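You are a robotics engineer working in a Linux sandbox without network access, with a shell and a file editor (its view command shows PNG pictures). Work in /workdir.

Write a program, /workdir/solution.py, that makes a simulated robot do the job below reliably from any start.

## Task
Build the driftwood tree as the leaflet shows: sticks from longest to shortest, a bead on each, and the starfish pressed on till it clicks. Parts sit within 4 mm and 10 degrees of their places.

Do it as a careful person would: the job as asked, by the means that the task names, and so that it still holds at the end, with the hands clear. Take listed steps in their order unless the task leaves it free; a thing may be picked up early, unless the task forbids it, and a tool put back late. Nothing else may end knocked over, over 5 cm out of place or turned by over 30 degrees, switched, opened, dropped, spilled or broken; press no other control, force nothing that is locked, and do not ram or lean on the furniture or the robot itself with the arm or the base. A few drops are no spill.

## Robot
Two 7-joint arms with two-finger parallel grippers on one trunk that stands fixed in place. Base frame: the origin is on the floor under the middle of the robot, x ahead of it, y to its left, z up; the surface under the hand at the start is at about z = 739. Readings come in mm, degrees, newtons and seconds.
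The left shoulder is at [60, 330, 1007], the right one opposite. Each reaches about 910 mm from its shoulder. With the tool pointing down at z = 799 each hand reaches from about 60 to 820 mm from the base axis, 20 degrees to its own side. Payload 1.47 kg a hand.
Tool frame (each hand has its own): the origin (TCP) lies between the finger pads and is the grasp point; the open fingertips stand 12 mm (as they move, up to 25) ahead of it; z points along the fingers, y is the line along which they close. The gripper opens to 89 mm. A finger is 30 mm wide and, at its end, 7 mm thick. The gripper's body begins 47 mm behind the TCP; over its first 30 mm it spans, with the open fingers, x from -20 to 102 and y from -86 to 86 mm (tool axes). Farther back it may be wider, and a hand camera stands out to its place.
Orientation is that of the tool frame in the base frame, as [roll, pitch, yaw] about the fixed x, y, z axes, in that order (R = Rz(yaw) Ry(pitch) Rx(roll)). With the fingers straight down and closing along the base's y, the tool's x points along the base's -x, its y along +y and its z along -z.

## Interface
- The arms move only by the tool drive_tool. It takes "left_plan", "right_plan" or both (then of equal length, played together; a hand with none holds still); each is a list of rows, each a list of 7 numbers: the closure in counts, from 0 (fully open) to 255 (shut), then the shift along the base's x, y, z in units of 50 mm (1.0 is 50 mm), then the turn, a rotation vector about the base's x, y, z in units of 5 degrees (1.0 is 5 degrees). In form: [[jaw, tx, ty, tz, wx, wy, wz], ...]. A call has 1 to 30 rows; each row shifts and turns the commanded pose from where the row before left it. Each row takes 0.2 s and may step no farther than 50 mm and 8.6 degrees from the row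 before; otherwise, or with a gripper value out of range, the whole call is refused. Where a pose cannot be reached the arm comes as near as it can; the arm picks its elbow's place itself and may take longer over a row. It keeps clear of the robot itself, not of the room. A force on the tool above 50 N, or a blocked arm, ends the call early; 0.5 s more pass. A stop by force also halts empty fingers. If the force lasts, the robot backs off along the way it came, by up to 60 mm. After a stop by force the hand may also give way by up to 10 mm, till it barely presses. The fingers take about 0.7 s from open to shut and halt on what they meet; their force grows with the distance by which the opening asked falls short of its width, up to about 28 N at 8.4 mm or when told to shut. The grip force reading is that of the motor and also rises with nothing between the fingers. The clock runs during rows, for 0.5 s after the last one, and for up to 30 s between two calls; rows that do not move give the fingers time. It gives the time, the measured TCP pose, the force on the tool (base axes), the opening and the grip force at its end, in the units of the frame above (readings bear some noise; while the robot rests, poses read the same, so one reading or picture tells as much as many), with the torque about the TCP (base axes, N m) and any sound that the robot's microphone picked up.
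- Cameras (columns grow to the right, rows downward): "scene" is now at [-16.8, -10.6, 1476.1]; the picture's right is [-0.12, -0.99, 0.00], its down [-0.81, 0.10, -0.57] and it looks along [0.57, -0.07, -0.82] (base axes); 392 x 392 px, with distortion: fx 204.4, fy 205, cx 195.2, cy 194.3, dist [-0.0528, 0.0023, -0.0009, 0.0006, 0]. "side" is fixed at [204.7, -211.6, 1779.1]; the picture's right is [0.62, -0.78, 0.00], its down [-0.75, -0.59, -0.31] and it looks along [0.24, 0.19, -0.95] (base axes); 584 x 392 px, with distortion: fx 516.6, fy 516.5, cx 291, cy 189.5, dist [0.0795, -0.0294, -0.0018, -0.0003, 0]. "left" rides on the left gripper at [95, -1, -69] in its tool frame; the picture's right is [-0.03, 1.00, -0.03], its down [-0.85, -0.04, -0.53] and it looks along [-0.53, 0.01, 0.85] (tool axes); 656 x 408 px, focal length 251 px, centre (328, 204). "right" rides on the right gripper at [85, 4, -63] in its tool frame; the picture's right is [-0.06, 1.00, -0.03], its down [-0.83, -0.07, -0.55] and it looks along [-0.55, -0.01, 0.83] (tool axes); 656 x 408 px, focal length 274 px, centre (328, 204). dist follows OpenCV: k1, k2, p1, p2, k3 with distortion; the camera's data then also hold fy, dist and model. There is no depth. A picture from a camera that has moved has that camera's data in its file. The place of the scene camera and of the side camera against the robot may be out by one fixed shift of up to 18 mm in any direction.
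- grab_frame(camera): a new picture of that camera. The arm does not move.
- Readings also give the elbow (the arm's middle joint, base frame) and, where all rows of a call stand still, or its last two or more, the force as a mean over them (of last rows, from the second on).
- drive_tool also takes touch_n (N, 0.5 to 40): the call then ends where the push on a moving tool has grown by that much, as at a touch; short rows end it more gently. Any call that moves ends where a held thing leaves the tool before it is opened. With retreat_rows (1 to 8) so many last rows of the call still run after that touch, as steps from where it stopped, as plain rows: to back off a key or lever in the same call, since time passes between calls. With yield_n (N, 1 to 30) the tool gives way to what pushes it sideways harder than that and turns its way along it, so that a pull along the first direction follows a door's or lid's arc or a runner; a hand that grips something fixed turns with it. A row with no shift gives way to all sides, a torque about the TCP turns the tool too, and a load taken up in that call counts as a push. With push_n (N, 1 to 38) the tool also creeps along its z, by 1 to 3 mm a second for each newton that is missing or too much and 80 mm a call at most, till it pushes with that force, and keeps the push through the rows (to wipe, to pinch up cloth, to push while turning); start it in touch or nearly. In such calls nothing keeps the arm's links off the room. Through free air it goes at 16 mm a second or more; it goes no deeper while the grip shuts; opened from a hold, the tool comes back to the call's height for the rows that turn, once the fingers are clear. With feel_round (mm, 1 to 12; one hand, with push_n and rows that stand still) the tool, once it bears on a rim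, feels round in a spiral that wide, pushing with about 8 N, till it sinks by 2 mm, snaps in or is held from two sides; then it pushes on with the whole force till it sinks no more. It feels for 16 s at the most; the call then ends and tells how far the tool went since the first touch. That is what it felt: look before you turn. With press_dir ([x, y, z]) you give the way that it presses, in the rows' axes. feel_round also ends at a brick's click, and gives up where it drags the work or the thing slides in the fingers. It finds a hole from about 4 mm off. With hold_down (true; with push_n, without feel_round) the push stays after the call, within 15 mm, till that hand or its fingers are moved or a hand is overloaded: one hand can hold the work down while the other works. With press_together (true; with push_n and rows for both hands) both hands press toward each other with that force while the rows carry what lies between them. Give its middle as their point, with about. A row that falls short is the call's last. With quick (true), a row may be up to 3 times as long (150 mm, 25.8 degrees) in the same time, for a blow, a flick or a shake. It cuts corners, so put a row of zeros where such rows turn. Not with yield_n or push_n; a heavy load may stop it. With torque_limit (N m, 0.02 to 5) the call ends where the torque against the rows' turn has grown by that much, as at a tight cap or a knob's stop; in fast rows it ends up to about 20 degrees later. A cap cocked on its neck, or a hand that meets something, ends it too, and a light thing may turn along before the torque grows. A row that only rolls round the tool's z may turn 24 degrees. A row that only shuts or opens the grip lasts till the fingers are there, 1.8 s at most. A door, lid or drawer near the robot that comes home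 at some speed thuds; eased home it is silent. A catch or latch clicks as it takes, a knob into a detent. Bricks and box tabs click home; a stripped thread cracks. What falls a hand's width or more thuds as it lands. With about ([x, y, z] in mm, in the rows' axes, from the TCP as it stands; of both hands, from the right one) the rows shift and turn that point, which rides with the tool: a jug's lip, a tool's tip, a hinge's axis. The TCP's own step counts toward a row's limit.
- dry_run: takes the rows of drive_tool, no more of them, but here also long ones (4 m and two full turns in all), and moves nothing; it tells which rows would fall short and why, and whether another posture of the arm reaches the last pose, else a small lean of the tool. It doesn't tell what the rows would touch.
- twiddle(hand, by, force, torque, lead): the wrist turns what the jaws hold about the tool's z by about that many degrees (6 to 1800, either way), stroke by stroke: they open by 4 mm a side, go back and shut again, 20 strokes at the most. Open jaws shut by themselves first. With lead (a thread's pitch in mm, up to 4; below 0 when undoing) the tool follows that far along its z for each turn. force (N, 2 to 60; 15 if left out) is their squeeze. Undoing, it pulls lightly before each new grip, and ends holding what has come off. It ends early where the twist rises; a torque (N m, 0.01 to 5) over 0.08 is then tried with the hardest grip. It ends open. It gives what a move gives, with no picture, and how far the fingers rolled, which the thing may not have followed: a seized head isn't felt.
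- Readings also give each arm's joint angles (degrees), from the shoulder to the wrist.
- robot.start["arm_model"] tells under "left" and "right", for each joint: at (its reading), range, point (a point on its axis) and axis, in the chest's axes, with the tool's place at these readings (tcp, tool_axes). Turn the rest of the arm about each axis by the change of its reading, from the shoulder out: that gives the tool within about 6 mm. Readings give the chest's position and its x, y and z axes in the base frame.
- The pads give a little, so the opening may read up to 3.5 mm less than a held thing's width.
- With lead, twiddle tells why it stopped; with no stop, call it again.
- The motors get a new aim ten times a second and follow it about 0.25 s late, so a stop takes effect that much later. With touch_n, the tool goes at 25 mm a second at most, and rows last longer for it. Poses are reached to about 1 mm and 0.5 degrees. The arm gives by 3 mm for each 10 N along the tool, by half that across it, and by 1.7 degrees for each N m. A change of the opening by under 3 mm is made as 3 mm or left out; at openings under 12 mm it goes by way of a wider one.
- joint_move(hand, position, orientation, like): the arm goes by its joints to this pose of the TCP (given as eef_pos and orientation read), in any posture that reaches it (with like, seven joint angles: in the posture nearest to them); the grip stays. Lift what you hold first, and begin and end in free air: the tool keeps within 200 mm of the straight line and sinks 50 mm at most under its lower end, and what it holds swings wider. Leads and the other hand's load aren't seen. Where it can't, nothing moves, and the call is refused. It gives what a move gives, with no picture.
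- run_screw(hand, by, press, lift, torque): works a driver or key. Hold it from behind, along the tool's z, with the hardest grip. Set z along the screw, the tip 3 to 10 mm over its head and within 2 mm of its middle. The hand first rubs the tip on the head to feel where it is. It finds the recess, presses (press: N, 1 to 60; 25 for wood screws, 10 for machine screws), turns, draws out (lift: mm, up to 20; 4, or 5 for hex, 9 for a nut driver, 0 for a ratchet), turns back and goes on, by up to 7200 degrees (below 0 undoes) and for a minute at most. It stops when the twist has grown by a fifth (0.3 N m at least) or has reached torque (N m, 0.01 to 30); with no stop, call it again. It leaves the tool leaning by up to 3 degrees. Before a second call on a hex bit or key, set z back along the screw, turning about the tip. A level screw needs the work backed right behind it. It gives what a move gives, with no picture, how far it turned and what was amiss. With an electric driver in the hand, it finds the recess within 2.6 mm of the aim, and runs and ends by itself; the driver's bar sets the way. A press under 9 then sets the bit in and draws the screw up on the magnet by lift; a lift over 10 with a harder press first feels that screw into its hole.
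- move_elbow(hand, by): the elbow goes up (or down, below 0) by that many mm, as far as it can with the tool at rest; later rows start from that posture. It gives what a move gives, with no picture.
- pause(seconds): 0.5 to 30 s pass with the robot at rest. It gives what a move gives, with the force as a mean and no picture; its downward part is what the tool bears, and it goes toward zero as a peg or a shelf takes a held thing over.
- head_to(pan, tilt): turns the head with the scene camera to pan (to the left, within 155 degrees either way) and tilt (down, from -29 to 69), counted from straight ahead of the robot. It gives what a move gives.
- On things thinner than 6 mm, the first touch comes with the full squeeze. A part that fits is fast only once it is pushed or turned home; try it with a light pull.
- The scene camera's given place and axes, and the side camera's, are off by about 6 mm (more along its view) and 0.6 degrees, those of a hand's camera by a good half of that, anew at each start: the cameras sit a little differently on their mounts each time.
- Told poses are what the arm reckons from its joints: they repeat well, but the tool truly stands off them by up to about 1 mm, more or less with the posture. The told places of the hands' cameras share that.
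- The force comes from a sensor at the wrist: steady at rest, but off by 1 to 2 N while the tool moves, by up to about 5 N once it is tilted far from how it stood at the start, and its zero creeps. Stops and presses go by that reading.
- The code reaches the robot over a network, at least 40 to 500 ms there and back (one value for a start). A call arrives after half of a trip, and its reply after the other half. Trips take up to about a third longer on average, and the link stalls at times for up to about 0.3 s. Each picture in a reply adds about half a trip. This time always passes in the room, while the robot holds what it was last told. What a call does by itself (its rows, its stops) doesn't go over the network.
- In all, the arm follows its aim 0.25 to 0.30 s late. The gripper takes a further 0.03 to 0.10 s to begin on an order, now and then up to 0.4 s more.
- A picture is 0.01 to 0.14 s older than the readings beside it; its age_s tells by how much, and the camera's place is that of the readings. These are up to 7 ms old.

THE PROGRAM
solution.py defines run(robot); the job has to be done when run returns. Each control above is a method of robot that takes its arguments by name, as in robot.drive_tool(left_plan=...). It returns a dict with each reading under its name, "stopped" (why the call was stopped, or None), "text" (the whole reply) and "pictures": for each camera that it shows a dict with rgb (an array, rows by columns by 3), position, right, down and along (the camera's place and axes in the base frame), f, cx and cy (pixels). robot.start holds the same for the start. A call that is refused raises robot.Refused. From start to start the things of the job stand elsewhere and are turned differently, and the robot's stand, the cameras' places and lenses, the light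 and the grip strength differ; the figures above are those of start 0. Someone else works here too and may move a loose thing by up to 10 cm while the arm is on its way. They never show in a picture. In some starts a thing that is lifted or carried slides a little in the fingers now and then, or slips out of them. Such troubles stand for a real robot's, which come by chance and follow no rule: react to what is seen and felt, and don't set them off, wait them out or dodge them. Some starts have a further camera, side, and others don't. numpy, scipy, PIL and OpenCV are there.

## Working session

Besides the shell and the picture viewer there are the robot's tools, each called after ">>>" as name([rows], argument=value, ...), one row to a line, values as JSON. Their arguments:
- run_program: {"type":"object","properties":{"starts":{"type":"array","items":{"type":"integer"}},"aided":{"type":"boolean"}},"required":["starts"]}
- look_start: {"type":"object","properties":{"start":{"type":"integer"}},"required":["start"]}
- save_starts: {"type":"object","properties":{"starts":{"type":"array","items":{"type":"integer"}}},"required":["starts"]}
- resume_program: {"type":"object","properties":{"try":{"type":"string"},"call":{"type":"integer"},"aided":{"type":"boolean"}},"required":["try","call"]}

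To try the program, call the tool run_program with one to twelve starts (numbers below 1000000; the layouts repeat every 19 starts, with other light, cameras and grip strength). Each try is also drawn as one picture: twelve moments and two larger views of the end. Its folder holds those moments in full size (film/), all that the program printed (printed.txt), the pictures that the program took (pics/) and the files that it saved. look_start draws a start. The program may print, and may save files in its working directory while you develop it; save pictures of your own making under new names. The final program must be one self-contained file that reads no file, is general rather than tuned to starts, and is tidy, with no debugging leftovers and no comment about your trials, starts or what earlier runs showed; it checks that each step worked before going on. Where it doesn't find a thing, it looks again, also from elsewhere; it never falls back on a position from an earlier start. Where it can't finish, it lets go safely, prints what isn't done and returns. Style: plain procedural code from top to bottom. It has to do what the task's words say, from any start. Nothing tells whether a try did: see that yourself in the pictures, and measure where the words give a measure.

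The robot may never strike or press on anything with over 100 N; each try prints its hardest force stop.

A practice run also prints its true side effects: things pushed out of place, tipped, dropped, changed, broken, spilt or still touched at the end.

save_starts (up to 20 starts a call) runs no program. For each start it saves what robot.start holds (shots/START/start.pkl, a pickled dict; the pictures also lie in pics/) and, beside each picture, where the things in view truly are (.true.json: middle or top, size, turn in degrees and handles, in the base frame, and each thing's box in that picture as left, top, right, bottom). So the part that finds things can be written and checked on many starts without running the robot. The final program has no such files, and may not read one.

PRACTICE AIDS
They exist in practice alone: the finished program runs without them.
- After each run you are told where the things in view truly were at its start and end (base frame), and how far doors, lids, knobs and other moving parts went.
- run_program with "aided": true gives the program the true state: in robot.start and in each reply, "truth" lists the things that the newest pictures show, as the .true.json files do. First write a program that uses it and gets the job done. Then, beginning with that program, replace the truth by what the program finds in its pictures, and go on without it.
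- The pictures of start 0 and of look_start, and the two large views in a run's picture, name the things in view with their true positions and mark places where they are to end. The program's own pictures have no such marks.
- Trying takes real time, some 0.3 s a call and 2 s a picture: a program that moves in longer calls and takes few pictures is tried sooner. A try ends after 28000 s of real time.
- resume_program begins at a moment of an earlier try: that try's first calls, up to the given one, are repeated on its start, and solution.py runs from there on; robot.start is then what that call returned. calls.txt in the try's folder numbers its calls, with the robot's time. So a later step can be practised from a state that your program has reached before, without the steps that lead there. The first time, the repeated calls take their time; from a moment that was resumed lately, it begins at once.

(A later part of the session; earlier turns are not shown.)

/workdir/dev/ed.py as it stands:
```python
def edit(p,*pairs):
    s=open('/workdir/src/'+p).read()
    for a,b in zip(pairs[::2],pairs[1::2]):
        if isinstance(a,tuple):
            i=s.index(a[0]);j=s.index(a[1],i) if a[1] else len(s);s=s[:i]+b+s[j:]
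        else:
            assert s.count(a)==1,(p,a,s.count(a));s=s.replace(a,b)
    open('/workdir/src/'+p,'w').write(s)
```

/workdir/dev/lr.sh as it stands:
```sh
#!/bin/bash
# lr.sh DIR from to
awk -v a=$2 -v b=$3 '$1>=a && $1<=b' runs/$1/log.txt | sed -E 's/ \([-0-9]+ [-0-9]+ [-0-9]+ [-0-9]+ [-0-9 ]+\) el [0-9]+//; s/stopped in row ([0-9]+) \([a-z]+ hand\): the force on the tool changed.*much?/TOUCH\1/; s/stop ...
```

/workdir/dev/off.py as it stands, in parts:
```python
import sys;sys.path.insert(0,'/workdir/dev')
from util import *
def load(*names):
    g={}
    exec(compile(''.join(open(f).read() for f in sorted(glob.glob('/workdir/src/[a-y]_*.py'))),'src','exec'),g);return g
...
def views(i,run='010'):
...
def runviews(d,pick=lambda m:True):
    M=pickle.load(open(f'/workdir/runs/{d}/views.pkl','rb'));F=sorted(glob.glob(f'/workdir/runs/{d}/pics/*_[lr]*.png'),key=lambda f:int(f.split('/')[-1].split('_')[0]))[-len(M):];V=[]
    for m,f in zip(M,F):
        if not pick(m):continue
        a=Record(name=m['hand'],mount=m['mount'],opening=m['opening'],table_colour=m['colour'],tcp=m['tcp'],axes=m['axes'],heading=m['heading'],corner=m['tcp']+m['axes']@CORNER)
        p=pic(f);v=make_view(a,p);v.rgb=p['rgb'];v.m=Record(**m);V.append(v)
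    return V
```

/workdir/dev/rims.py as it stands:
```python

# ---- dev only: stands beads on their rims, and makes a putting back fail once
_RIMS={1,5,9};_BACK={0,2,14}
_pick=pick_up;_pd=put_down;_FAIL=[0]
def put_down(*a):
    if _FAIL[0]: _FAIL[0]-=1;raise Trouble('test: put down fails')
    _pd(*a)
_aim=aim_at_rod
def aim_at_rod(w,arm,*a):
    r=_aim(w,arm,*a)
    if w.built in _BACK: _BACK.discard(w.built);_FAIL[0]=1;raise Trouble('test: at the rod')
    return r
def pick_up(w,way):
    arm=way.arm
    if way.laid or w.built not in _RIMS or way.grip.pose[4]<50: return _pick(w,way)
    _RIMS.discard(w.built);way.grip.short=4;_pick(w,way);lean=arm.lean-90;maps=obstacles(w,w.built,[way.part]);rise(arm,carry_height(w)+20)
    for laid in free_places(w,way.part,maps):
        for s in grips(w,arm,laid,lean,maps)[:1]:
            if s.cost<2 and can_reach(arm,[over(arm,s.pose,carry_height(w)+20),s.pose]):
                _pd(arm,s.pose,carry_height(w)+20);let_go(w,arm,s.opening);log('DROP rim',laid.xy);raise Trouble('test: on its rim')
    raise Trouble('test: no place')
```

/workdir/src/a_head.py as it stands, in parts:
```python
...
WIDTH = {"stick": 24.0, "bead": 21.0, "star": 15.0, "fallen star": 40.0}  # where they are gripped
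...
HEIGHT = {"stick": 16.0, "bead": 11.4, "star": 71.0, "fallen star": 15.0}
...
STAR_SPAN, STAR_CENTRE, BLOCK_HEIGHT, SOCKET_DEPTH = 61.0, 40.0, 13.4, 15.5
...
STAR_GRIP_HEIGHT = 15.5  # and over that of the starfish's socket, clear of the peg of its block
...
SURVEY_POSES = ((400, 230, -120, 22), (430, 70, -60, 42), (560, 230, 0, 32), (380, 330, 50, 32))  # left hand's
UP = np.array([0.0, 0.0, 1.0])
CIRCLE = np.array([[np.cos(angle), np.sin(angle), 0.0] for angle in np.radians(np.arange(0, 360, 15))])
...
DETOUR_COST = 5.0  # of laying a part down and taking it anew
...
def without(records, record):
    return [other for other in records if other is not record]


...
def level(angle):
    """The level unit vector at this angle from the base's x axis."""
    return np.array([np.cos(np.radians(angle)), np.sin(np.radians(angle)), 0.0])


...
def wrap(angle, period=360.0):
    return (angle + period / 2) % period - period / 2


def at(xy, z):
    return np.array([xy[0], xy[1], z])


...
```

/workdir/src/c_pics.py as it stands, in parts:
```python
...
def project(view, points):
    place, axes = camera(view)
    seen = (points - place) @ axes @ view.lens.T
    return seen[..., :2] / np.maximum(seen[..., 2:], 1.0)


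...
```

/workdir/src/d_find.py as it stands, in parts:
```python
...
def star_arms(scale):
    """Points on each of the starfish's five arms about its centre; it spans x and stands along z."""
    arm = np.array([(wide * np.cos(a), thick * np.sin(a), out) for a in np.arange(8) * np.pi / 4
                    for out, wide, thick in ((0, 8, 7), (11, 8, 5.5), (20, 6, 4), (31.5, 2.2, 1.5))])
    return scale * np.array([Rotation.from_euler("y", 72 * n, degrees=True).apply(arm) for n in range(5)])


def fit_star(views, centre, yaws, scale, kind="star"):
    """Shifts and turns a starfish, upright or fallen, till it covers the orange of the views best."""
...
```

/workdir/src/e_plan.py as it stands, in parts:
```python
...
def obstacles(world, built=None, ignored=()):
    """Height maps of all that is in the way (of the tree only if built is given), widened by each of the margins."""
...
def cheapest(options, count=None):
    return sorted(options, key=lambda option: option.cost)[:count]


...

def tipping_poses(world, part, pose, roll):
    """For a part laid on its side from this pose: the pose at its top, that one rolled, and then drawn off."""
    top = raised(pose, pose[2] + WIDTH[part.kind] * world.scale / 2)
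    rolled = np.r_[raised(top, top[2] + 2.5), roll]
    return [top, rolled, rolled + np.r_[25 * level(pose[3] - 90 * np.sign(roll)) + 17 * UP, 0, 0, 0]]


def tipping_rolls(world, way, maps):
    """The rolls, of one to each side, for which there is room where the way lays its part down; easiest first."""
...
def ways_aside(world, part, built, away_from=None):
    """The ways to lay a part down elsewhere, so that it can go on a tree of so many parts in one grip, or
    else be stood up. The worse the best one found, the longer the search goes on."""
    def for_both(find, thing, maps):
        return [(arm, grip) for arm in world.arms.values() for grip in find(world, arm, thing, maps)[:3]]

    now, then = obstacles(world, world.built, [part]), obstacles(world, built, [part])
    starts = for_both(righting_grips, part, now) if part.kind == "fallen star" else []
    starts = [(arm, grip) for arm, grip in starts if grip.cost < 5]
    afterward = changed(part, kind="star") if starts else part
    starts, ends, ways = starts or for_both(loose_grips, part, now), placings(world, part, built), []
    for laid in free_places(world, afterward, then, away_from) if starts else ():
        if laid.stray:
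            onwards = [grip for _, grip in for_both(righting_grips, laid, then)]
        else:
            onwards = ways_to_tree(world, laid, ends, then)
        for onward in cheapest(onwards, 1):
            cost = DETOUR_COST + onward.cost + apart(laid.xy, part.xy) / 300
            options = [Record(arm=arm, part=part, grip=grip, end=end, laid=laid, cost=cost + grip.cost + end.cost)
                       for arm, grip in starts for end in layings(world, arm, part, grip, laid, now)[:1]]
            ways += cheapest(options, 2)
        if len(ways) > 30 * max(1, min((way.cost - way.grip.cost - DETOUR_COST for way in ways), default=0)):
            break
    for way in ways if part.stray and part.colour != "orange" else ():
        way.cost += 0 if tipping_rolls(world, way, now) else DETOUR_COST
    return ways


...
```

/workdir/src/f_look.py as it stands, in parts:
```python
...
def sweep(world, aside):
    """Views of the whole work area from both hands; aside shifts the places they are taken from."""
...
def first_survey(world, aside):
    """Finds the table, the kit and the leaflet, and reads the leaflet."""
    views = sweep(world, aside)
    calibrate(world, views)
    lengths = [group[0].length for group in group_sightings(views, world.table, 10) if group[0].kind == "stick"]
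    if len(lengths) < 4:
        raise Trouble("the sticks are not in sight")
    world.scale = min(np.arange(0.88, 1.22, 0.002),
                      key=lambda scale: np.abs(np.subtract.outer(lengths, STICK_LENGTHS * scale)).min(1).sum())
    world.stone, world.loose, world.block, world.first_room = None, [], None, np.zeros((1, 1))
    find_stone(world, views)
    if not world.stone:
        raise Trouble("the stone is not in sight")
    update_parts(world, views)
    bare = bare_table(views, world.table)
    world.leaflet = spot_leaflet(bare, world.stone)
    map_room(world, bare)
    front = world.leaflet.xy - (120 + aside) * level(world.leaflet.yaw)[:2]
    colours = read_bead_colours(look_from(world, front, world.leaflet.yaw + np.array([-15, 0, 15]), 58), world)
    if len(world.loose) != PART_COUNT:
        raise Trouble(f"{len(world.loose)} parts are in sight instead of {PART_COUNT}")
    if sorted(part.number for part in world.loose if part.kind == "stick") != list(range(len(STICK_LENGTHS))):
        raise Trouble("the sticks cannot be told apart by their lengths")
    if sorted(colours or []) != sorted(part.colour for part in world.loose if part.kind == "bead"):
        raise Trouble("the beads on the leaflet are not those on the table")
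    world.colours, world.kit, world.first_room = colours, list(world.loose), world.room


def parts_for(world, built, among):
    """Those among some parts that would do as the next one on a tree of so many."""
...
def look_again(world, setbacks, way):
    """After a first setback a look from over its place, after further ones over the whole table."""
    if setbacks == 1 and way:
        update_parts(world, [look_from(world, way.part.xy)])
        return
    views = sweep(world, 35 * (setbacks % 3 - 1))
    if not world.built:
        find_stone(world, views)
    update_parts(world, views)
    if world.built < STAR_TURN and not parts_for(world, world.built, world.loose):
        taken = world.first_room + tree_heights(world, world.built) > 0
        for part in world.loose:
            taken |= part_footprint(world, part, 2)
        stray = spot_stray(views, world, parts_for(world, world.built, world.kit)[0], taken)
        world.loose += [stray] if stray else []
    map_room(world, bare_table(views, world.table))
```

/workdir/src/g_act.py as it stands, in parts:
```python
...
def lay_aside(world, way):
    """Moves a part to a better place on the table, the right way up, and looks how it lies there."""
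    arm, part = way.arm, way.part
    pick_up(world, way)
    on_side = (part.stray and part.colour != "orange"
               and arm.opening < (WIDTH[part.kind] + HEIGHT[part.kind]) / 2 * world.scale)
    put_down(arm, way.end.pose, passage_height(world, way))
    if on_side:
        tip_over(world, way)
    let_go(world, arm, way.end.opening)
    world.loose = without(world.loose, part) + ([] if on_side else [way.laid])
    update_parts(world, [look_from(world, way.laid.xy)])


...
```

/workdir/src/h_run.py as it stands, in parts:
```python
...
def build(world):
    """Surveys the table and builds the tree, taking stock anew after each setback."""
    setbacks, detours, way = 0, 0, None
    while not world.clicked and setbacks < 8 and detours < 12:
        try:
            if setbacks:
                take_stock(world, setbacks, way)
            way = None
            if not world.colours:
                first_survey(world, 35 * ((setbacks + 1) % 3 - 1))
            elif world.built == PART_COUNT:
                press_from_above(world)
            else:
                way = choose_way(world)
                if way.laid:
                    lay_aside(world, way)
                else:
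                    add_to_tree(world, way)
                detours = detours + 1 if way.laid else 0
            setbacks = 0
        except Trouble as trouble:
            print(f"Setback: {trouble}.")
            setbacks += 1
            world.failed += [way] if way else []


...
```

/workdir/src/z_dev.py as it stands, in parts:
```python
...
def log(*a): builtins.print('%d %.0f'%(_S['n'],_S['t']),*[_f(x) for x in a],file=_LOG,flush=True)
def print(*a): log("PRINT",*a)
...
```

View /tmp/a.png

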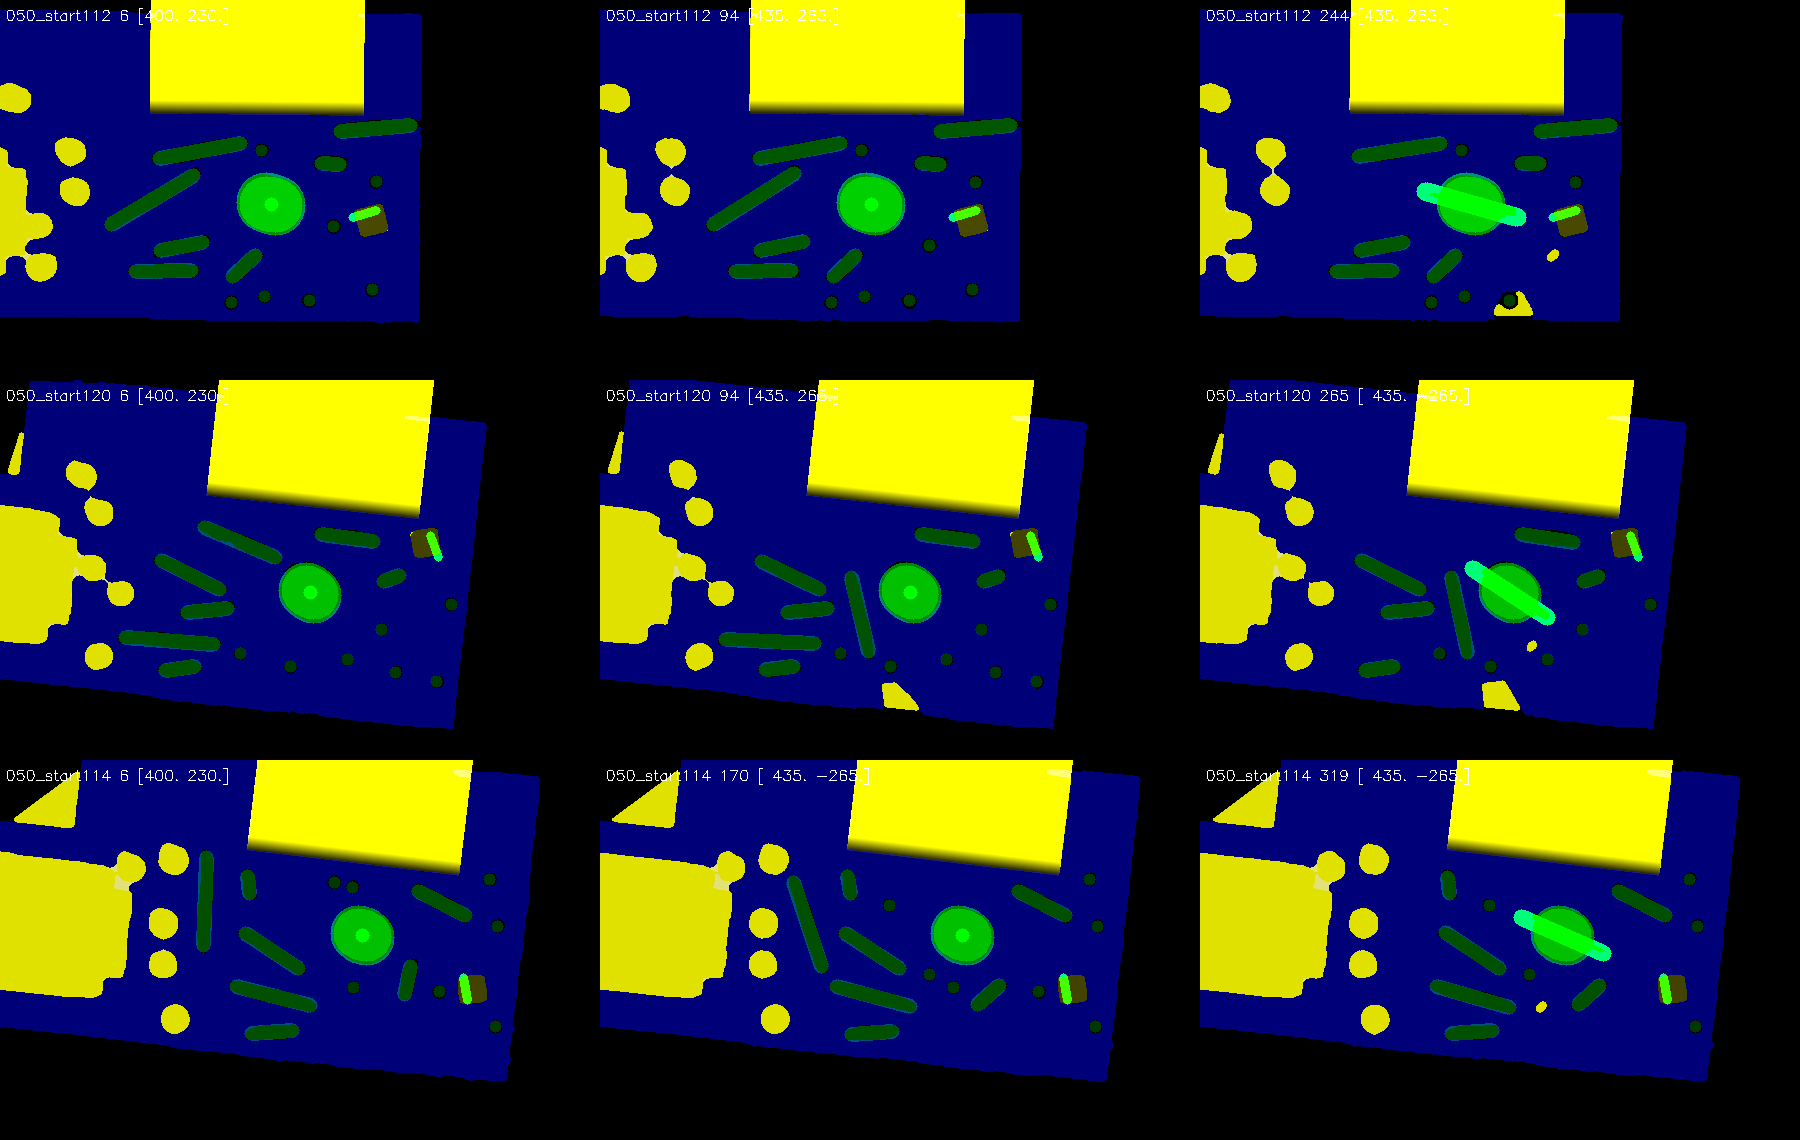

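```bash
cd /workdir && python - <<'E'
import sys;sys.path.insert(0,'/workdir/dev')
from ed import edit
edit('a_head.py','UP = np.array','SURVEY_SHIFTS = (0, -20, -35)  # of these from one look round to the next\nUP = np.array')
edit('f_look.py','sweep(world, 35 * (setbacks % 3 - 1))','sweep(world, SURVEY_SHIFTS[setbacks % 3])','(120 + aside)','(120 - aside)')
edit('h_run.py','35 * ((setbacks + 1) % 3 - 1)','SURVEY_SHIFTS[setbacks % 3]')
edit('e_plan.py','''    for way in ways if part.stray and part.colour != "orange" else ():
        way.cost += 0 if tipping_rolls(world, way, now) else DETOUR_COST
''','',
'''            ways += cheapest(options, 2)
''','''            for way in options:
                way.cost += DETOUR_COST * (may_be_on_side(part) and not tipping_rolls(world, way, now))
            ways += cheapest(options, 2)
''',
'def tipping_poses','''def may_be_on_side(part):
    return part.stray and part.kind in ("stick", "bead")


def tipping_poses''')
edit('g_act.py','''    on_side = (part.stray and part.colour != "orange"
               and arm.opening < (WIDTH[part.kind] + HEIGHT[part.kind]) / 2 * world.scale)
''','''    on_side = may_be_on_side(part) and arm.opening < (WIDTH[part.kind] + HEIGHT[part.kind]) / 2 * world.scale
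''')
E
cat > dev/t6.py <<'E'
# how often is there a way with room for tipping, and how long does planning take
import sys,time;sys.path.insert(0,'/workdir/dev')
from off import *
rng=np.random.default_rng(int(sys.argv[1]))
for f in sorted(glob.glob('runs/04[457]*/world.pkl')+glob.glob('runs/050*/world.pkl'))[int(sys.argv[1])::2]:
    out=[]
    for built in (0,3,6,9,13):
        w=pickle.load(open(f,'rb'))
        for b in range(built): w.loose=without(w.loose,parts_for(w,b,w.loose)[0])
        w.built=built;p=parts_for(w,built,w.loose)[0];p.stray=True
        t=time.process_time();ws=ways_aside(w,p,built);t=time.process_time()-t
        b=cheapest(ws,1);out.append('%d:%s %.0fs'%(built,b and (round(float(b[0].cost),1),tipping_rolls(w,b[0],obstacles(w,built,[p]))),t))
    print(f.split('/')[1],*out,sep=' | ',flush=True)
E
python dev/t6.py 0 > /tmp/o0 & python dev/t6.py 1 > /tmp/o1; wait; cat /tmp/o0 /tmp/o1
```

```text
044_start1023 | 0:(8.8, [-42]) 1s | 3:(5.9, [42]) 7s | 6:(6.5, [-42]) 1s | 9:(6.7, [-42]) 8s | 13:(5.9, [-42, 42]) 9s
044_start1043 | 0:(8.4, [-42]) 2s | 3:(5.7, [-42]) 7s | 6:(10.3, [-42]) 2s | 9:(6.8, [42]) 5s | 13:(5.8, [-42]) 8s
044_start1075 | 0:(12.9, [42]) 1s | 3:(5.4, [-42, 42]) 10s | 6:(12.4, [42, -42]) 1s | 9:(5.1, [-42]) 8s | 13:[] 0s
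044_start1083 | 0:(6.7, [42]) 1s | 3:(13.9, [-42]) 4s | 6:(7.6, [-42]) 1s | 9:(6.4, [-42]) 8s | 13:(6.4, [-42]) 8s
044_start1108 | 0:(6.9, [-42]) 1s | 3:(6.4, [42, -42]) 6s | 6:(9.6, [42]) 2s | 9:(5.5, [42]) 8s | 13:(5.9, [42]) 7s
045_start107 | 0:(8.5, [42]) 1s | 3:(5.4, [-42]) 7s | 6:(5.9, [42]) 1s | 9:(5.6, [42]) 8s | 13:(7.5, [-42]) 5s
047_start112 | 0:(8.8, [-42, 42]) 2s | 3:(5.6, [-42]) 7s | 6:(10.3, [42]) 2s | 9:(6.8, [42]) 5s | 13:(5.8, [-42]) 8s
050_start112 | 0:(8.8, [-42, 42]) 2s | 3:(5.6, [-42]) 8s | 6:(10.3, [42]) 2s | 9:(6.8, [42]) 5s | 13:(5.8, [-42]) 8s
050_start119 | 0:(7.3, [42, -42]) 1s | 3:(5.6, [-42, 42]) 8s | 6:(14.3, [-42]) 1s | 9:(5.6, [-42, 42]) 12s | 13:(5.4, [42]) 10s
044_start1024 | 0:(8.8, [-42, 42]) 2s | 3:(5.7, [-42]) 8s | 6:(10.7, [-42]) 2s | 9:(6.7, [42]) 5s | 13:(5.9, [-42]) 8s
044_start1049 | 0:(6.3, [-42]) 1s | 3:(6.3, [42]) 7s | 6:(11.8, [-42]) 1s | 9:(6.4, [42]) 7s | 13:(6.2, [42]) 6s
044_start1078 | 0:(9.5, [-42]) 2s | 3:(6.3, [42]) 5s | 6:(8.2, [42]) 1s | 9:(6.2, [42]) 7s | 13:(6.2, [42]) 6s
044_start1090 | 0:(8.1, [-42]) 1s | 3:(6.0, [42]) 9s | 6:(7.9, [42]) 1s | 9:(5.6, [-42]) 9s | 13:(5.5, [42]) 9s
044_start1116 | 0:(9.4, [-42]) 2s | 3:(7.4, [42]) 7s | 6:(8.3, [42]) 2s | 9:(6.2, [42]) 7s | 13:(6.3, [42]) 5s
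045_start1090 | 0:(8.8, [-42]) 1s | 3:(6.0, [42]) 9s | 6:(7.9, [42]) 1s | 9:(5.6, [-42]) 10s | 13:(5.5, [42]) 9s
047_start120 | 0:(7.2, [-42]) 1s | 3:(6.5, [42, -42]) 7s | 6:(9.8, [-42]) 2s | 9:(5.5, [42]) 8s | 13:(5.4, [-42]) 9s
050_start114 | 0:(6.7, [42]) 1s | 3:(13.9, [-42]) 4s | 6:(7.6, [-42]) 1s | 9:(6.4, [-42]) 8s | 13:(6.4, [-42]) 8s
050_start120 | 0:(7.2, [-42]) 1s | 3:(6.5, [42, -42]) 6s | 6:(9.8, [-42]) 2s | 9:(5.5, [42]) 8s | 13:(5.4, [-42]) 9s
```

```bash
cd /workdir && cat runs/046_start112/printed.txt; python - <<'E'
import re
# compress the call list: a letter per call
for d in ('046_start112','046_start119'):
    L=[l.split() for l in open(f'/workdir/runs/{d}/calls.txt')]
    s=''
    for l in L:
        c={'drive_tool':'m','joint_move':'J','pause':'.','grab_frame':'G','dry_run':'D'}[l[3]]
        s+=('\n%s:'%l[0] if c=='D' else '')+c
    print(d,s)
E
ls runs/046_start112/pics/*.png | xargs -n1 basename | sed 's/.png//' | tr '\n' ' '
```

```text
Setback: the arm fell short of a pose.
Setback: the fingers are empty.
Setback: the hole does not go over the rod.
Setback: the fingers are empty.
The tree is built.
046_start112 mmJJ.GJ.GJ.GJ.GJJ.GJ.GJ.GJ.GJ.GJ.GJJ
37:Dm.G.m.mmmmmmmmmmmmJm.GJ
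61:Dm.G.m.mmmmmmm.Gm.Gm.m.mmmmmmJ
91:Dm.G.m.mmmmmmm.Gm.Gm.m.mmmmmmmJ
122:Dm.G.m.mmmmmmm.Gm.Gm.m.mmmmmmJJ
153:Dm.G.m.mmmmmJm.GJ
170:Dm.G.m.mmmmmmm.Gm.Gm.m.mmmmmmmmmJ
203:Dm..G.m.mmmmmmm.Gm.Gm.m.mmmmmmJ
234:Dm.G.m.mmmmmmm.Gm.Gm.m.mmmmmmJ
264:Dm.G.m.mmmmmmmmmmmmJm.GJ
288:Dm.G.m.mmmmmmm.Gm.Gm.m.mmmmmmJ
318:Dm.G.m.mmmmmmm.Gm.Gm.m.mmmmmmJJ
349:Dm.G.m.mmmmmmmmmJm.GJJm.GJJ
376:Dm.G.m.mmmmmmm.Gm.Gm.m.mmmmmmJJ
407:Dm.G.m.mmmmmmm.Gm.Gm.m.mmmmmmmJJ
439:Dm.G.m.mmmmmmm.Gm.Gm.m.mmmmmmmJJ
471:Dm.G.m.mmmmmmmmmmmmmJm.GJ
496:Dm.G.m.mmmmmmmm.Gm..Gm.m.mmmmmmJ
528:Dm..G.m.mmmmmmm.Gm.Gm.m.mmmmmmJ
559:Dm.G.m.mmmmmmmm.Gm.Gm.m.mmmmmmmJ
591:Dm.G.m.mmmmm.Gm.Gm.m.mmm.m.mm.m.mm.m.mm.m.mm.m.mmm.m.mmm.Gm.Gm.m.mm.m.mm.m.mm.m.mm.m.mmm.m.mm.m.mmmmmmmmJm.GJ.GJ
703:Dm..m.mmmmmmmmJJm.GJ.GJ.GJ.GJJm.GJ.GJ.GJ.GJ
746:Dm.m.mmmmmmmmmmmmmJJ.GJ
769:Dm.m.mmmmmmmmmmmmmJm.GJ
792:Dm.G.m.mmmmm.Gm.Gm.m.mmmmmmmmmmmmmmmmJmJ
046_start119 mmJJ.GJ.GJ.GJ.GJJ.GJ.GJ.GJ.GJ.GJ.GJJ
37:Dm.G.m.mmmmmmmJm.GJJ
57:Dm.G.m.mmmmmmmmmmmmmJm.GJJ
83:Dm.G.m.mmmmmmmmmmmmJm.GJ
107:Dm.G.m.mmmmmmm.Gm.Gm.m.mmmmmmJ
137:Dm.G.m.mmmmmmm.Gm.Gm.m.mmmmmmmJ
168:Dm.G.m.mmmmmmm.Gm.Gm.m.mmmmmmJ
198:Dm.G.m.mmmmmmm.Gm.Gm.m.mmmmmmmmmJ
231:Dm.G.m.mmmmmmmm.Gm.Gm.m.mmmmmmmJ
263:Dm.G.m.mmmmmmm.Gm.Gm.m.mmmmmmmJ
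294:Dm.G.m.mmmmmmm.Gm.Gm.m.mmmmmmmJ
325:Dm.G.m.mmmmmmm.Gm.Gm.m.mmmmmmmJ
356:Dm..G.m.mmmmmmmm.Gm.Gm.m.mmmmmmJ
388:Dm.G.m.mmmmmmm.Gm..Gm.m.mmmmmmJJ
420:Dm.G.m.mmmmmmm.Gm.Gm.m.mmmmmmJ
450:Dm.G.m.mmmmmmm.Gm.Gm.m.mmmmmmJJ
481:Dm.G.m.mmmmmmm.Gm.Gm.m.mmmmmmJ
511:Dm.G.m.mmmmmmmm.Gm.Gm.m.mmmmmmmJmJ
545:Dm.G.m.mmmmm.Gm.Gm.m.mmmmmmmmmmmmmmmmmmmJJ
000_left 000_right 000_scene 000_side 007_left 011_left 014_left 018_left 023_right 026_right 030_right 033_right 037_right 041_right 049_left 072_left 078_left 093_left 096_left 114_left 129_left 132_left 151_left 164_left 167_left 186_right 199_right 205_right 218_right 221_right 242_right 255_right 258_right 274_right 287_right 290_right 306_right 326_right 332_right 344_right 347_right 363_right 376_right 379_right 396_left 413_left 418_right 424_left 437_left 440_left 457_right 469_right 472_right 490_left 503_left 506_left 523_right 544_right 549_right 563_right 567_right 583_right 596_right 599_right 614_right 628_right 631_right 647_right 658_right 661_right 703_right 706_right 754_right 757_right 778_left 781_left 784_left 787_left 792_right 795_right 798_right 801_right 825_left 849_left 854_left 864_left 867_left 
```

```bash
cd /workdir; cp -r src src_bak7; python - <<'E'
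import cv2,numpy as np
d='runs/046_start112/pics/'
n=['647_right','658_right','661_right','703_right','706_right','757_right','854_left','864_left','867_left']
im=[cv2.imread(d+x+'.png')[:,60:596] for x in n]
for i,x in zip(im,n): cv2.putText(i,x,(5,20),0,0.6,(0,255,255),2)
cv2.imwrite('/tmp/a.png',np.vstack([np.hstack(im[i:i+3]) for i in (0,3,6)]))
E
dev/lr.sh 047_start112 559 600 200
```

```text
559 891 mv r [501.4 77.4 1094.4] 45 F (-0.3 0.2 0.4) w 38.4 
560 894 mv r [480.8 -109.5 1094.0] 106 F (-0.1 0.4 0.5) w 38.4 
561 894 >add_to_tree {arm=right part={kind=star colour=orange number=0 xy=[480.5 -109.2] yaw=106.15 stray=False match=0.87} grip={cost=1.15 pose=[480.5 -109.2 776.9 106.2 36.0] short=0.0 opening=32.38
562 896 mv r [480.0 -109.5 857.0] 106 F (-0.1 0.4 0.6) w 35.6 
563 897 rest [479.7 -109.2 857.3] 
564 897 truth ((stone tre (502.0 77.0 880.0) -106.0 0) (starfish (482.0 -110.0 799.0) 105.0 0))
564 897 check_from_above -> None 
565 898 rest [479.7 -109.2 857.3] 
566 900 mv r [480.5 -109.1 842.1] 106 F (-0.2 0.2 0.5) w 32.5 
567 901 rest [480.6 -109.1 842.2] 
568 904 mv r [480.5 -109.0 777.1] 106 F (-0.1 0.2 0.5) w 32.5 
569 906 mv r [480.5 -108.9 777.2] 106 F (-0.2 0.4 0.8) w 15.9 
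570 907 mv r [480.8 -108.8 802.4] 106 F (-0.3 0.2 0.4) w 15.9 
571 909 mv r [481.0 -109.3 1053.8] 106 F (-0.3 0.4 0.4) w 15.9 
572 910 mv r [457.8 63.2 1051.0] 75 F (-0.1 0.0 0.3) w 15.9 
573 911 rest [456.8 64.1 1051.1] 
574 911 truth ((stone tre (502.0 77.0 880.0) -106.0 0) (starfish (457.0 63.0 1073.0) 73.0 0))
575 913 mv r [532.1 43.6 1050.5] 74 F (0.0 0.4 0.6) w 15.9 
576 914 rest [531.7 43.4 1049.9] 
577 914 truth ((stone tre (502.0 77.0 880.0) -106.0 0) (starfish (532.0 42.0 1072.0) 72.0 0))
577 914 spot_rod_tip -> ([501.1 77.5 1012.2] 0.81) 
577 914 aim_at_rod -> [500.6 75.7 1027.7 75.2 36.0] 
578 915 mv r [499.9 75.7 1042.0] 75 F (-0.1 0.2 0.4) w 15.9 
579 916 rest [500.2 75.5 1042.2] 
580 917 mv r [501.1 75.7 1035.4] 75 F (-0.2 0.4 0.6) w 15.9 
581 918 rest [501.0 75.7 1035.8] 
582 921 mv r [501.0 77.5 1019.3] 76 F (0.9 3.3 1.9) w 15.9 
582 921 start_on_rod -> True 
583 923 mv r [501.0 77.7 1019.1] 76 F (0.8 3.1 1.6) w 15.9 
584 925 mv r [501.1 77.5 1015.2] 76 F (0.9 3.0 1.9) w 15.9 TOUCH8 
585 926 mv r [500.9 77.3 1015.2] 76 F (0.8 3.4 4.8) w 15.9 
586 927 mv r [501.1 77.5 1015.1] 76 F (-0.2 2.5 7.0) w 15.9 
587 928 mv r [501.0 77.6 1015.0] 76 F (0.1 2.5 9.2) w 15.9 
588 928 mv r [501.3 77.6 1014.6] 76 F (-0.9 1.6 12.0) w 15.9 
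589 929 mv r [501.7 77.5 1014.5] 76 F (-1.5 1.2 14.3) w 15.9 
590 930 mv r [501.3 78.0 1013.7] 76 F (-2.2 0.9 17.0) w 15.9 {'heard': 'snap'}
591 931 mv r [501.3 77.9 1013.7] 76 F (1.7 3.4 10.6) w 15.9 
592 932 mv r [500.9 77.7 1013.9] 76 F (2.6 3.4 7.5) w 15.9 
593 933 mv r [501.2 77.7 1013.8] 76 F (1.9 3.4 5.0) w 15.9 
594 934 mv r [500.8 77.4 1013.9] 76 F (2.2 3.2 4.2) w 15.9 
595 934 mv r [500.7 77.4 1013.9] 76 F (2.0 2.9 1.8) w 15.9 
595 934 press_home -> True 
596 936 mv r [499.4 76.6 1012.7] 75 F (0.1 0.3 0.8) w 32.8 
597 937 mv r [499.6 75.8 1032.4] 75 F (-0.3 0.4 0.4) w 32.8 
598 938 mv r [499.4 75.8 1155.5] 75 F (0.3 0.5 0.3) w 32.8 
598 938 >make_safe 
599 939 mv l [399.7 469.9 1104.7] 0 F (0.4 0.8 0.1) w 42.4 
600 941 mv l [399.5 470.0 1145.8] 0 F (0.3 0.7 0.2) w 42.4 
```

View /tmp/a.png

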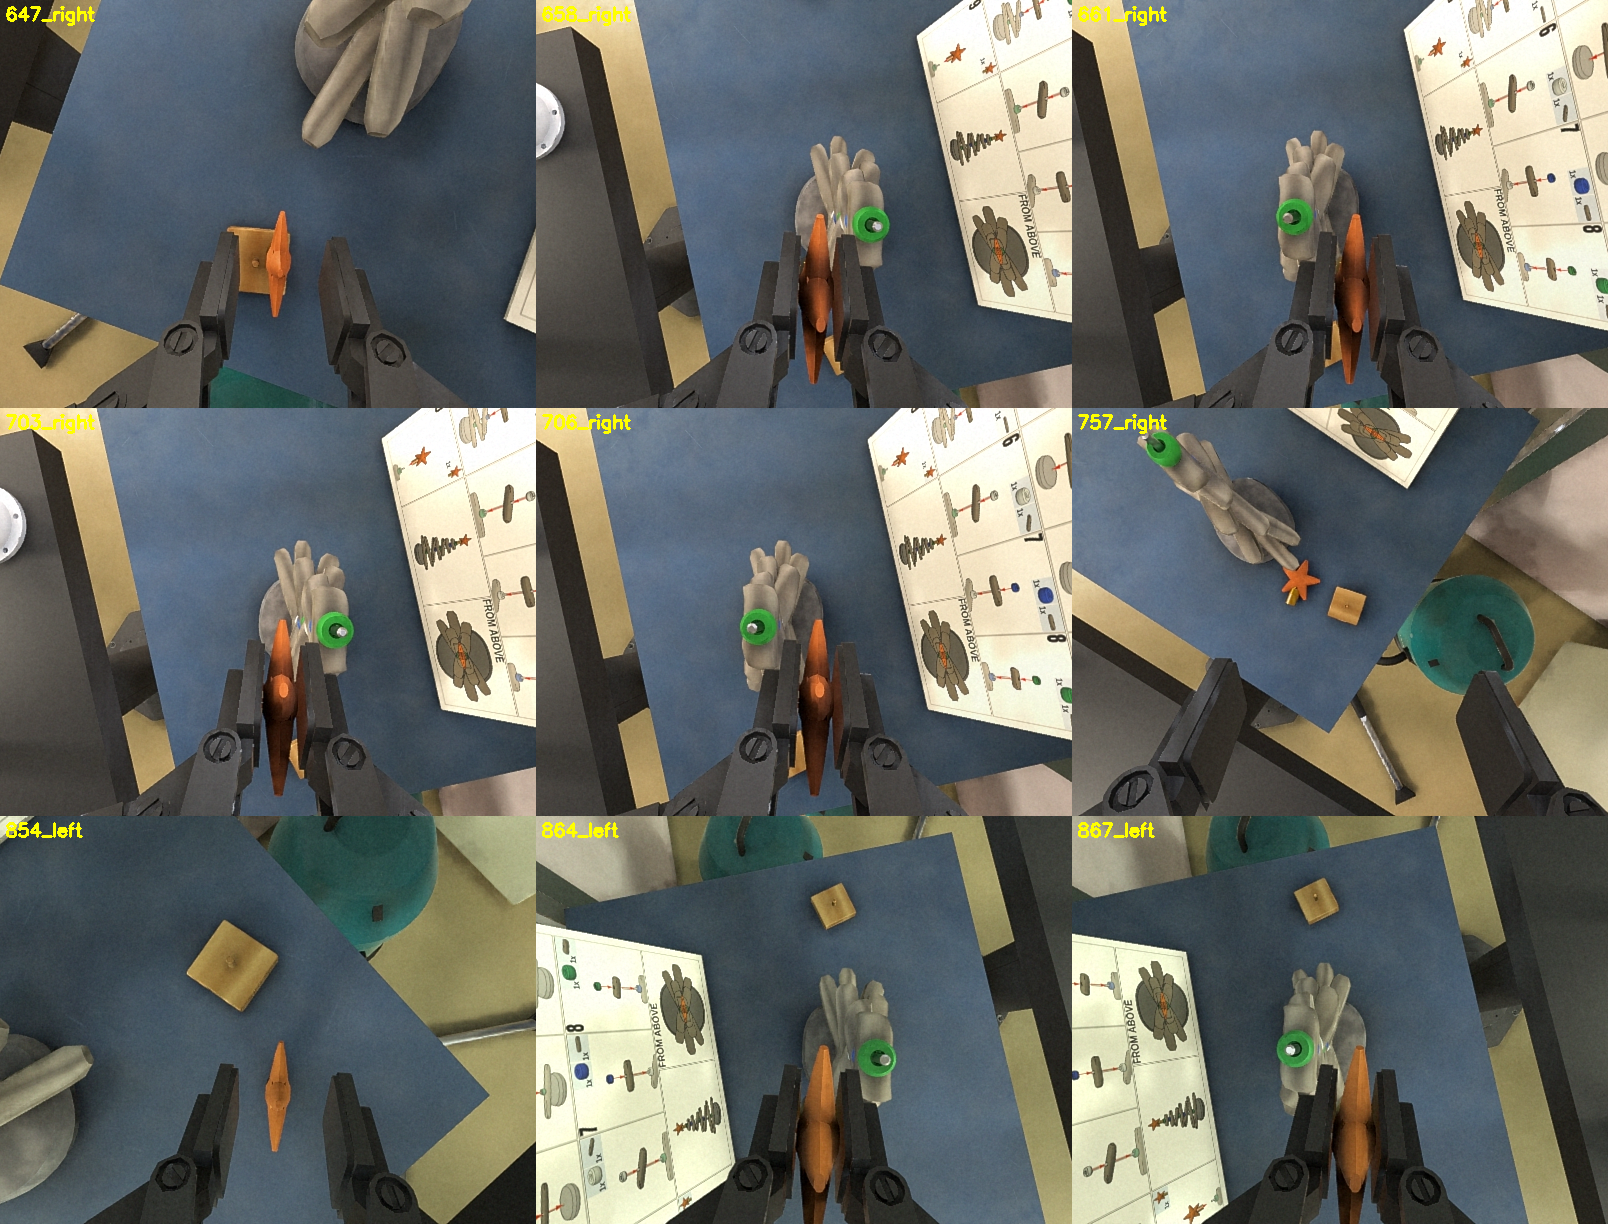

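```bash
cd /workdir && cat > dev/starstat.py <<'E'
import sys,re,os;sys.path.insert(0,'/workdir/dev')
from off import *
C=[]
for f in sorted(glob.glob('/workdir/runs/0*/views.pkl')):
    d=f.split('/')[-2]
    if int(d[:3])<24: continue
    try: V=runviews(d,lambda m:m['built']==14 and m['truth'] and m['by'] in('aim_at_rod','check_from_above'))
    except Exception as e: continue
    for i,v in enumerate(V[:-2]):
        if v.m.by=='check_from_above' and V[i+1].m.by==V[i+2].m.by=='aim_at_rod':
            C.append((d,V[i:i+3]));break
pickle.dump(C,open('/tmp/stars.pkl','wb'))
for d,(c,a,b) in C:
    s=a.m.scale;h=level(a.heading)[:2]
    T=[[t for t in v.m.truth if 'starfish' in t['name']] for v in (c,a,b)]
    if not all(T):continue
    tr=np.mean([(np.array(t[0]['centre'])-v.corner) for t,v in zip(T[1:],(a,b))],0)
    fits=[fit_star([v],v.corner+UP*(STAR_CENTRE*s-STAR_GRIP_HEIGHT),[v.heading],s) for v in (a,b)]
    est=[(f.xy-v.corner[:2])@h for f,v in zip(fits,(a,b))]
    L=open(f'/workdir/runs/{d}/log.txt').read().split('\n');i=[k for k,l in enumerate(L) if l.startswith(f'{b.m.n} ') and 'aim_at_rod ->' in l]
    need=n=np.nan
    if i:
        i=i[0];tip=[l for l in L[i-3:i] if 'rod_tip' in l];j=[k for k in range(i,len(L)) if 'start_on_rod' in L[k]]
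        if tip and j:
            tip=np.array(eval(re.search(r'\[.*?\]',tip[-1])[0]));m=re.search(r'(\[.*?\]).* F \((.*?)\)',L[j[0]-1]);m0=re.search(r'F \((.*?)\)',L[i+1])
            if m and m0:
                F=np.array(m[2].split(),float)-np.array(m0[1].split(),float);need=(tip-eval(m[1]))[:2]@h;n=j[0]-i
    print(d,'lean %.0f'%np.degrees(np.arcsin(a.axes[2,0])),'true %.1f z%.1f tilt %d'%(tr[:2]@h,tr[2]-35.5*s+15.5,T[2][0]['tilt']),'est',np.round(est,1),'m %.2f'%fits[0].match,'dyaw %.1f'%wrap(fits[0].yaw-T[1][0]['yaw'],180),'onrod %.1f F %.1f n'%(need,F[:2]@h),n,'mount',a.arm.mount.round(1))
E
python dev/starstat.py
```

```text
028_start20 lean 46 true -1.3 z0.2 tilt 0 est [0.4 0.4] m 0.82 dyaw 0.1 onrod -0.0 F 2.7 n 4 mount [ 2.  -0.4  2.6  0.3  0.1  0.2]
031_start15 lean 36 true -2.8 z-1.1 tilt 0 est [-0.5  0.2] m 0.79 dyaw 0.6 onrod -0.9 F 2.7 n 4 mount [-1.7  0.3  0.2 -0.2  0.1 -0.1]
031_start21 lean 36 true -1.1 z0.3 tilt 0 est [1.7 2. ] m 0.80 dyaw 0.2 onrod 0.6 F 3.0 n 5 mount [ 1.4 -0.2  0.4 -0.4  0.1  0. ]
031_start30 lean 36 true -1.6 z-3.5 tilt 0 est [0.2 1.4] m 0.76 dyaw 0.1 onrod -0.5 F 3.1 n 5 mount [-0.2 -4.  -7.5  0.  -0.3  0.2]
031_start31 lean 36 true -1.5 z-1.8 tilt 0 est [1.4 1.6] m 0.79 dyaw -1.0 onrod -0.6 F 0.3 n 8 mount [-0.6 -1.  -3.2 -0.1  0.3  0. ]
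031_start35 lean 36 true -0.5 z-0.0 tilt 0 est [1.4 2.1] m 0.76 dyaw 0.7 onrod 1.5 F 2.4 n 4 mount [-1.   1.1  3.   0.2 -0.1 -0.3]
031_start36 lean 36 true 0.5 z0.9 tilt 0 est [0.4 0.9] m 0.83 dyaw 0.4 onrod 0.3 F 0.2 n 4 mount [-0.6 -1.5  9.1 -0.  -0.2  0.1]
031_start37 lean 36 true -2.0 z-2.8 tilt 0 est [-1.6 -0.7] m 0.79 dyaw 1.0 onrod -1.1 F 0.2 n 4 mount [-2.1 -1.6  7.2 -0.2  0.5  0.2]
031_start38 lean 36 true -0.3 z-0.4 tilt 4 est [0.6 0.8] m 0.78 dyaw -0.3 onrod 2.4 F -0.1 n 11 mount [-0.6  2.8  7.9 -0.1  0.2 -0.2]
032_start22 lean 36 true -1.4 z-2.7 tilt 0 est [-1.3 -1.4] m 0.80 dyaw 1.2 onrod nan F 0.2 n nan mount [ 3.5 -0.1  3.9  0.  -0.2 -0.2]
033_start22 lean 36 true -2.7 z-2.8 tilt 0 est [-2.2 -1.7] m 0.80 dyaw 1.5 onrod -1.9 F -0.1 n 4 mount [ 3.   0.4  5.1  0.1 -0.2 -0.2]
044_start1023 lean 36 true -0.2 z-0.1 tilt 0 est [1.  1.8] m 0.77 dyaw 0.5 onrod 0.2 F 0.1 n 4 mount [ 1.7  0.8  2.1 -0.2  0.3 -0. ]
044_start1024 lean 36 true 0.2 z-0.3 tilt 0 est [2.3 1.8] m 0.77 dyaw -1.5 onrod 0.9 F 2.7 n 4 mount [ 2.1 -0.5  1.  -0.1 -0.1  0.2]
044_start1043 lean 36 true 1.0 z-1.2 tilt 0 est [3.9 1.4] m 0.81 dyaw -0.4 onrod 1.7 F -0.1 n 4 mount [-3.3  0.8 -0.2 -0.6 -0.1  0.1]
044_start1049 lean 36 true -1.1 z-2.0 tilt 0 est [2.3 1.5] m 0.78 dyaw 1.7 onrod 0.8 F 2.3 n 4 mount [ 3.4 -3.2 -1.3 -0.   0.2 -0.3]
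044_start1075 lean 36 true -1.0 z-1.1 tilt 0 est [-0.5 -0.1] m 0.78 dyaw -1.3 onrod -0.5 F 0.1 n 4 mount [ 2.5  1.   1.  -0.5  0.3  0. ]
044_start1078 lean 36 true 0.2 z1.6 tilt 0 est [ 3.1 -0. ] m 0.78 dyaw -0.3 onrod 1.1 F 0.4 n 5 mount [ 4.1  1.9  5.2  0.2 -0.7  0. ]
044_start1083 lean 36 true -2.6 z0.6 tilt 0 est [-1.1 -1.3] m 0.78 dyaw -0.2 onrod -1.9 F 0.1 n 4 mount [ 1.6  1.  13.5 -0.3 -0.3  0. ]
044_start1090 lean 36 true -0.2 z-0.0 tilt 0 est [1.5 2. ] m 0.75 dyaw 1.7 onrod 1.2 F 2.5 n 4 mount [ 3.1  1.2  7.   0.2 -0.1 -0.2]
044_start1108 lean 36 true -1.9 z-1.0 tilt 0 est [ 0.8 -0.6] m 0.78 dyaw 1.1 onrod -0.3 F 2.7 n 5 mount [-0.4 -1.4  4.3 -0.2 -0.1 -0. ]
044_start1116 lean 36 true -0.9 z-0.1 tilt 0 est [-0.1 -0.9] m 0.84 dyaw 1.3 onrod -0.3 F -1.9 n 4 mount [ 1.4  3.9  9.5 -0.2  0.3 -0.1]
045_start107 lean 46 true -2.8 z-1.6 tilt 1 est [-1.9 -1.2] m 0.80 dyaw -0.5 onrod -1.6 F 2.8 n 6 mount [ 4.6 -1.   3.6 -0.   0.   0.2]
045_start1090 lean 36 true -1.3 z-0.1 tilt 0 est [1.1 0.6] m 0.74 dyaw 0.7 onrod 0.3 F 2.3 n 6 mount [ 3.   1.1  7.   0.2 -0.  -0.2]
047_start112 lean 36 true -1.1 z-1.3 tilt 0 est [1.2 1.7] m 0.80 dyaw 0.2 onrod 0.0 F 3.3 n 6 mount [ 0.5 -2.2  5.1 -0.2  0.2  0. ]
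047_start120 lean 36 true -2.7 z-0.5 tilt 0 est [-0.5 -0.6] m 0.74 dyaw -0.3 onrod -1.0 F 2.2 n 7 mount [-2.2  2.6  0.9 -0.4  0.2 -0. ]
050_start112 lean 36 true -0.3 z-0.3 tilt 0 est [2.4 1.6] m 0.82 dyaw -0.3 onrod nan F 2.2 n nan mount [ 0.5 -2.2  5.2 -0.2  0.2  0. ]
050_start114 lean 36 true -3.4 z-0.9 tilt 1 est [0.3 0.7] m 0.77 dyaw -0.2 onrod nan F 2.2 n nan mount [-0.4 -2.4  2.7 -0.3 -0.2 -0.1]
050_start119 lean 36 true -1.3 z-2.4 tilt 0 est [1.8 1.5] m 0.79 dyaw 0.6 onrod nan F 1.8 n nan mount [ 0.8  0.6 -2.1  0.1 -0.2  0.2]
050_start120 lean 36 true -0.7 z-0.6 tilt 0 est [0.4 1. ] m 0.73 dyaw -0.5 onrod nan F 2.2 n nan mount [-2.4  2.6  0.6 -0.4  0.2 -0. ]
```

```bash
cd /workdir && cat > dev/t7.py <<'E'
import sys;sys.path.insert(0,'/workdir/dev')
from off import *
C=pickle.load(open('/tmp/stars.pkl','rb'));ims=[]
for d,(c,a,b) in C:
    if d not in('047_start112','050_start114','044_start1049','031_start21','031_start36','033_start22'):continue
    for v in (a,b):
        t=[t for t in v.m.truth if 'starfish' in t['name']][0];s=v.m.scale
        ctr=at(t['centre'],t['centre'][2]+4.5*s);P=project(v,ctr+star_arms(s)@Rotation.from_euler('z',t['yaw'],degrees=True).as_matrix().T)
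        o=np.array([int(project(v,ctr)[0])-18,168]);im=cv2.resize(v.rgb[168:,o[0]:o[0]+36,::-1],None,fx=4,fy=4)
        for p in P: cv2.polylines(im,[cv2.convexHull(np.int32((p-o)*4+2))],True,(0,255,0),1)
        r=50*s*v.lens[0,0]/np.linalg.norm(ctr-v.told_place)
        for k in(-1,1): y=int((project(v,ctr)[1]+k*r-168)*4);cv2.line(im,(0,y),(200,y),(255,255,0),1)
        ims.append(im)
cv2.imwrite('/tmp/a.png',np.hstack(ims))
E
python dev/t7.py
```

```text
(no output)
```

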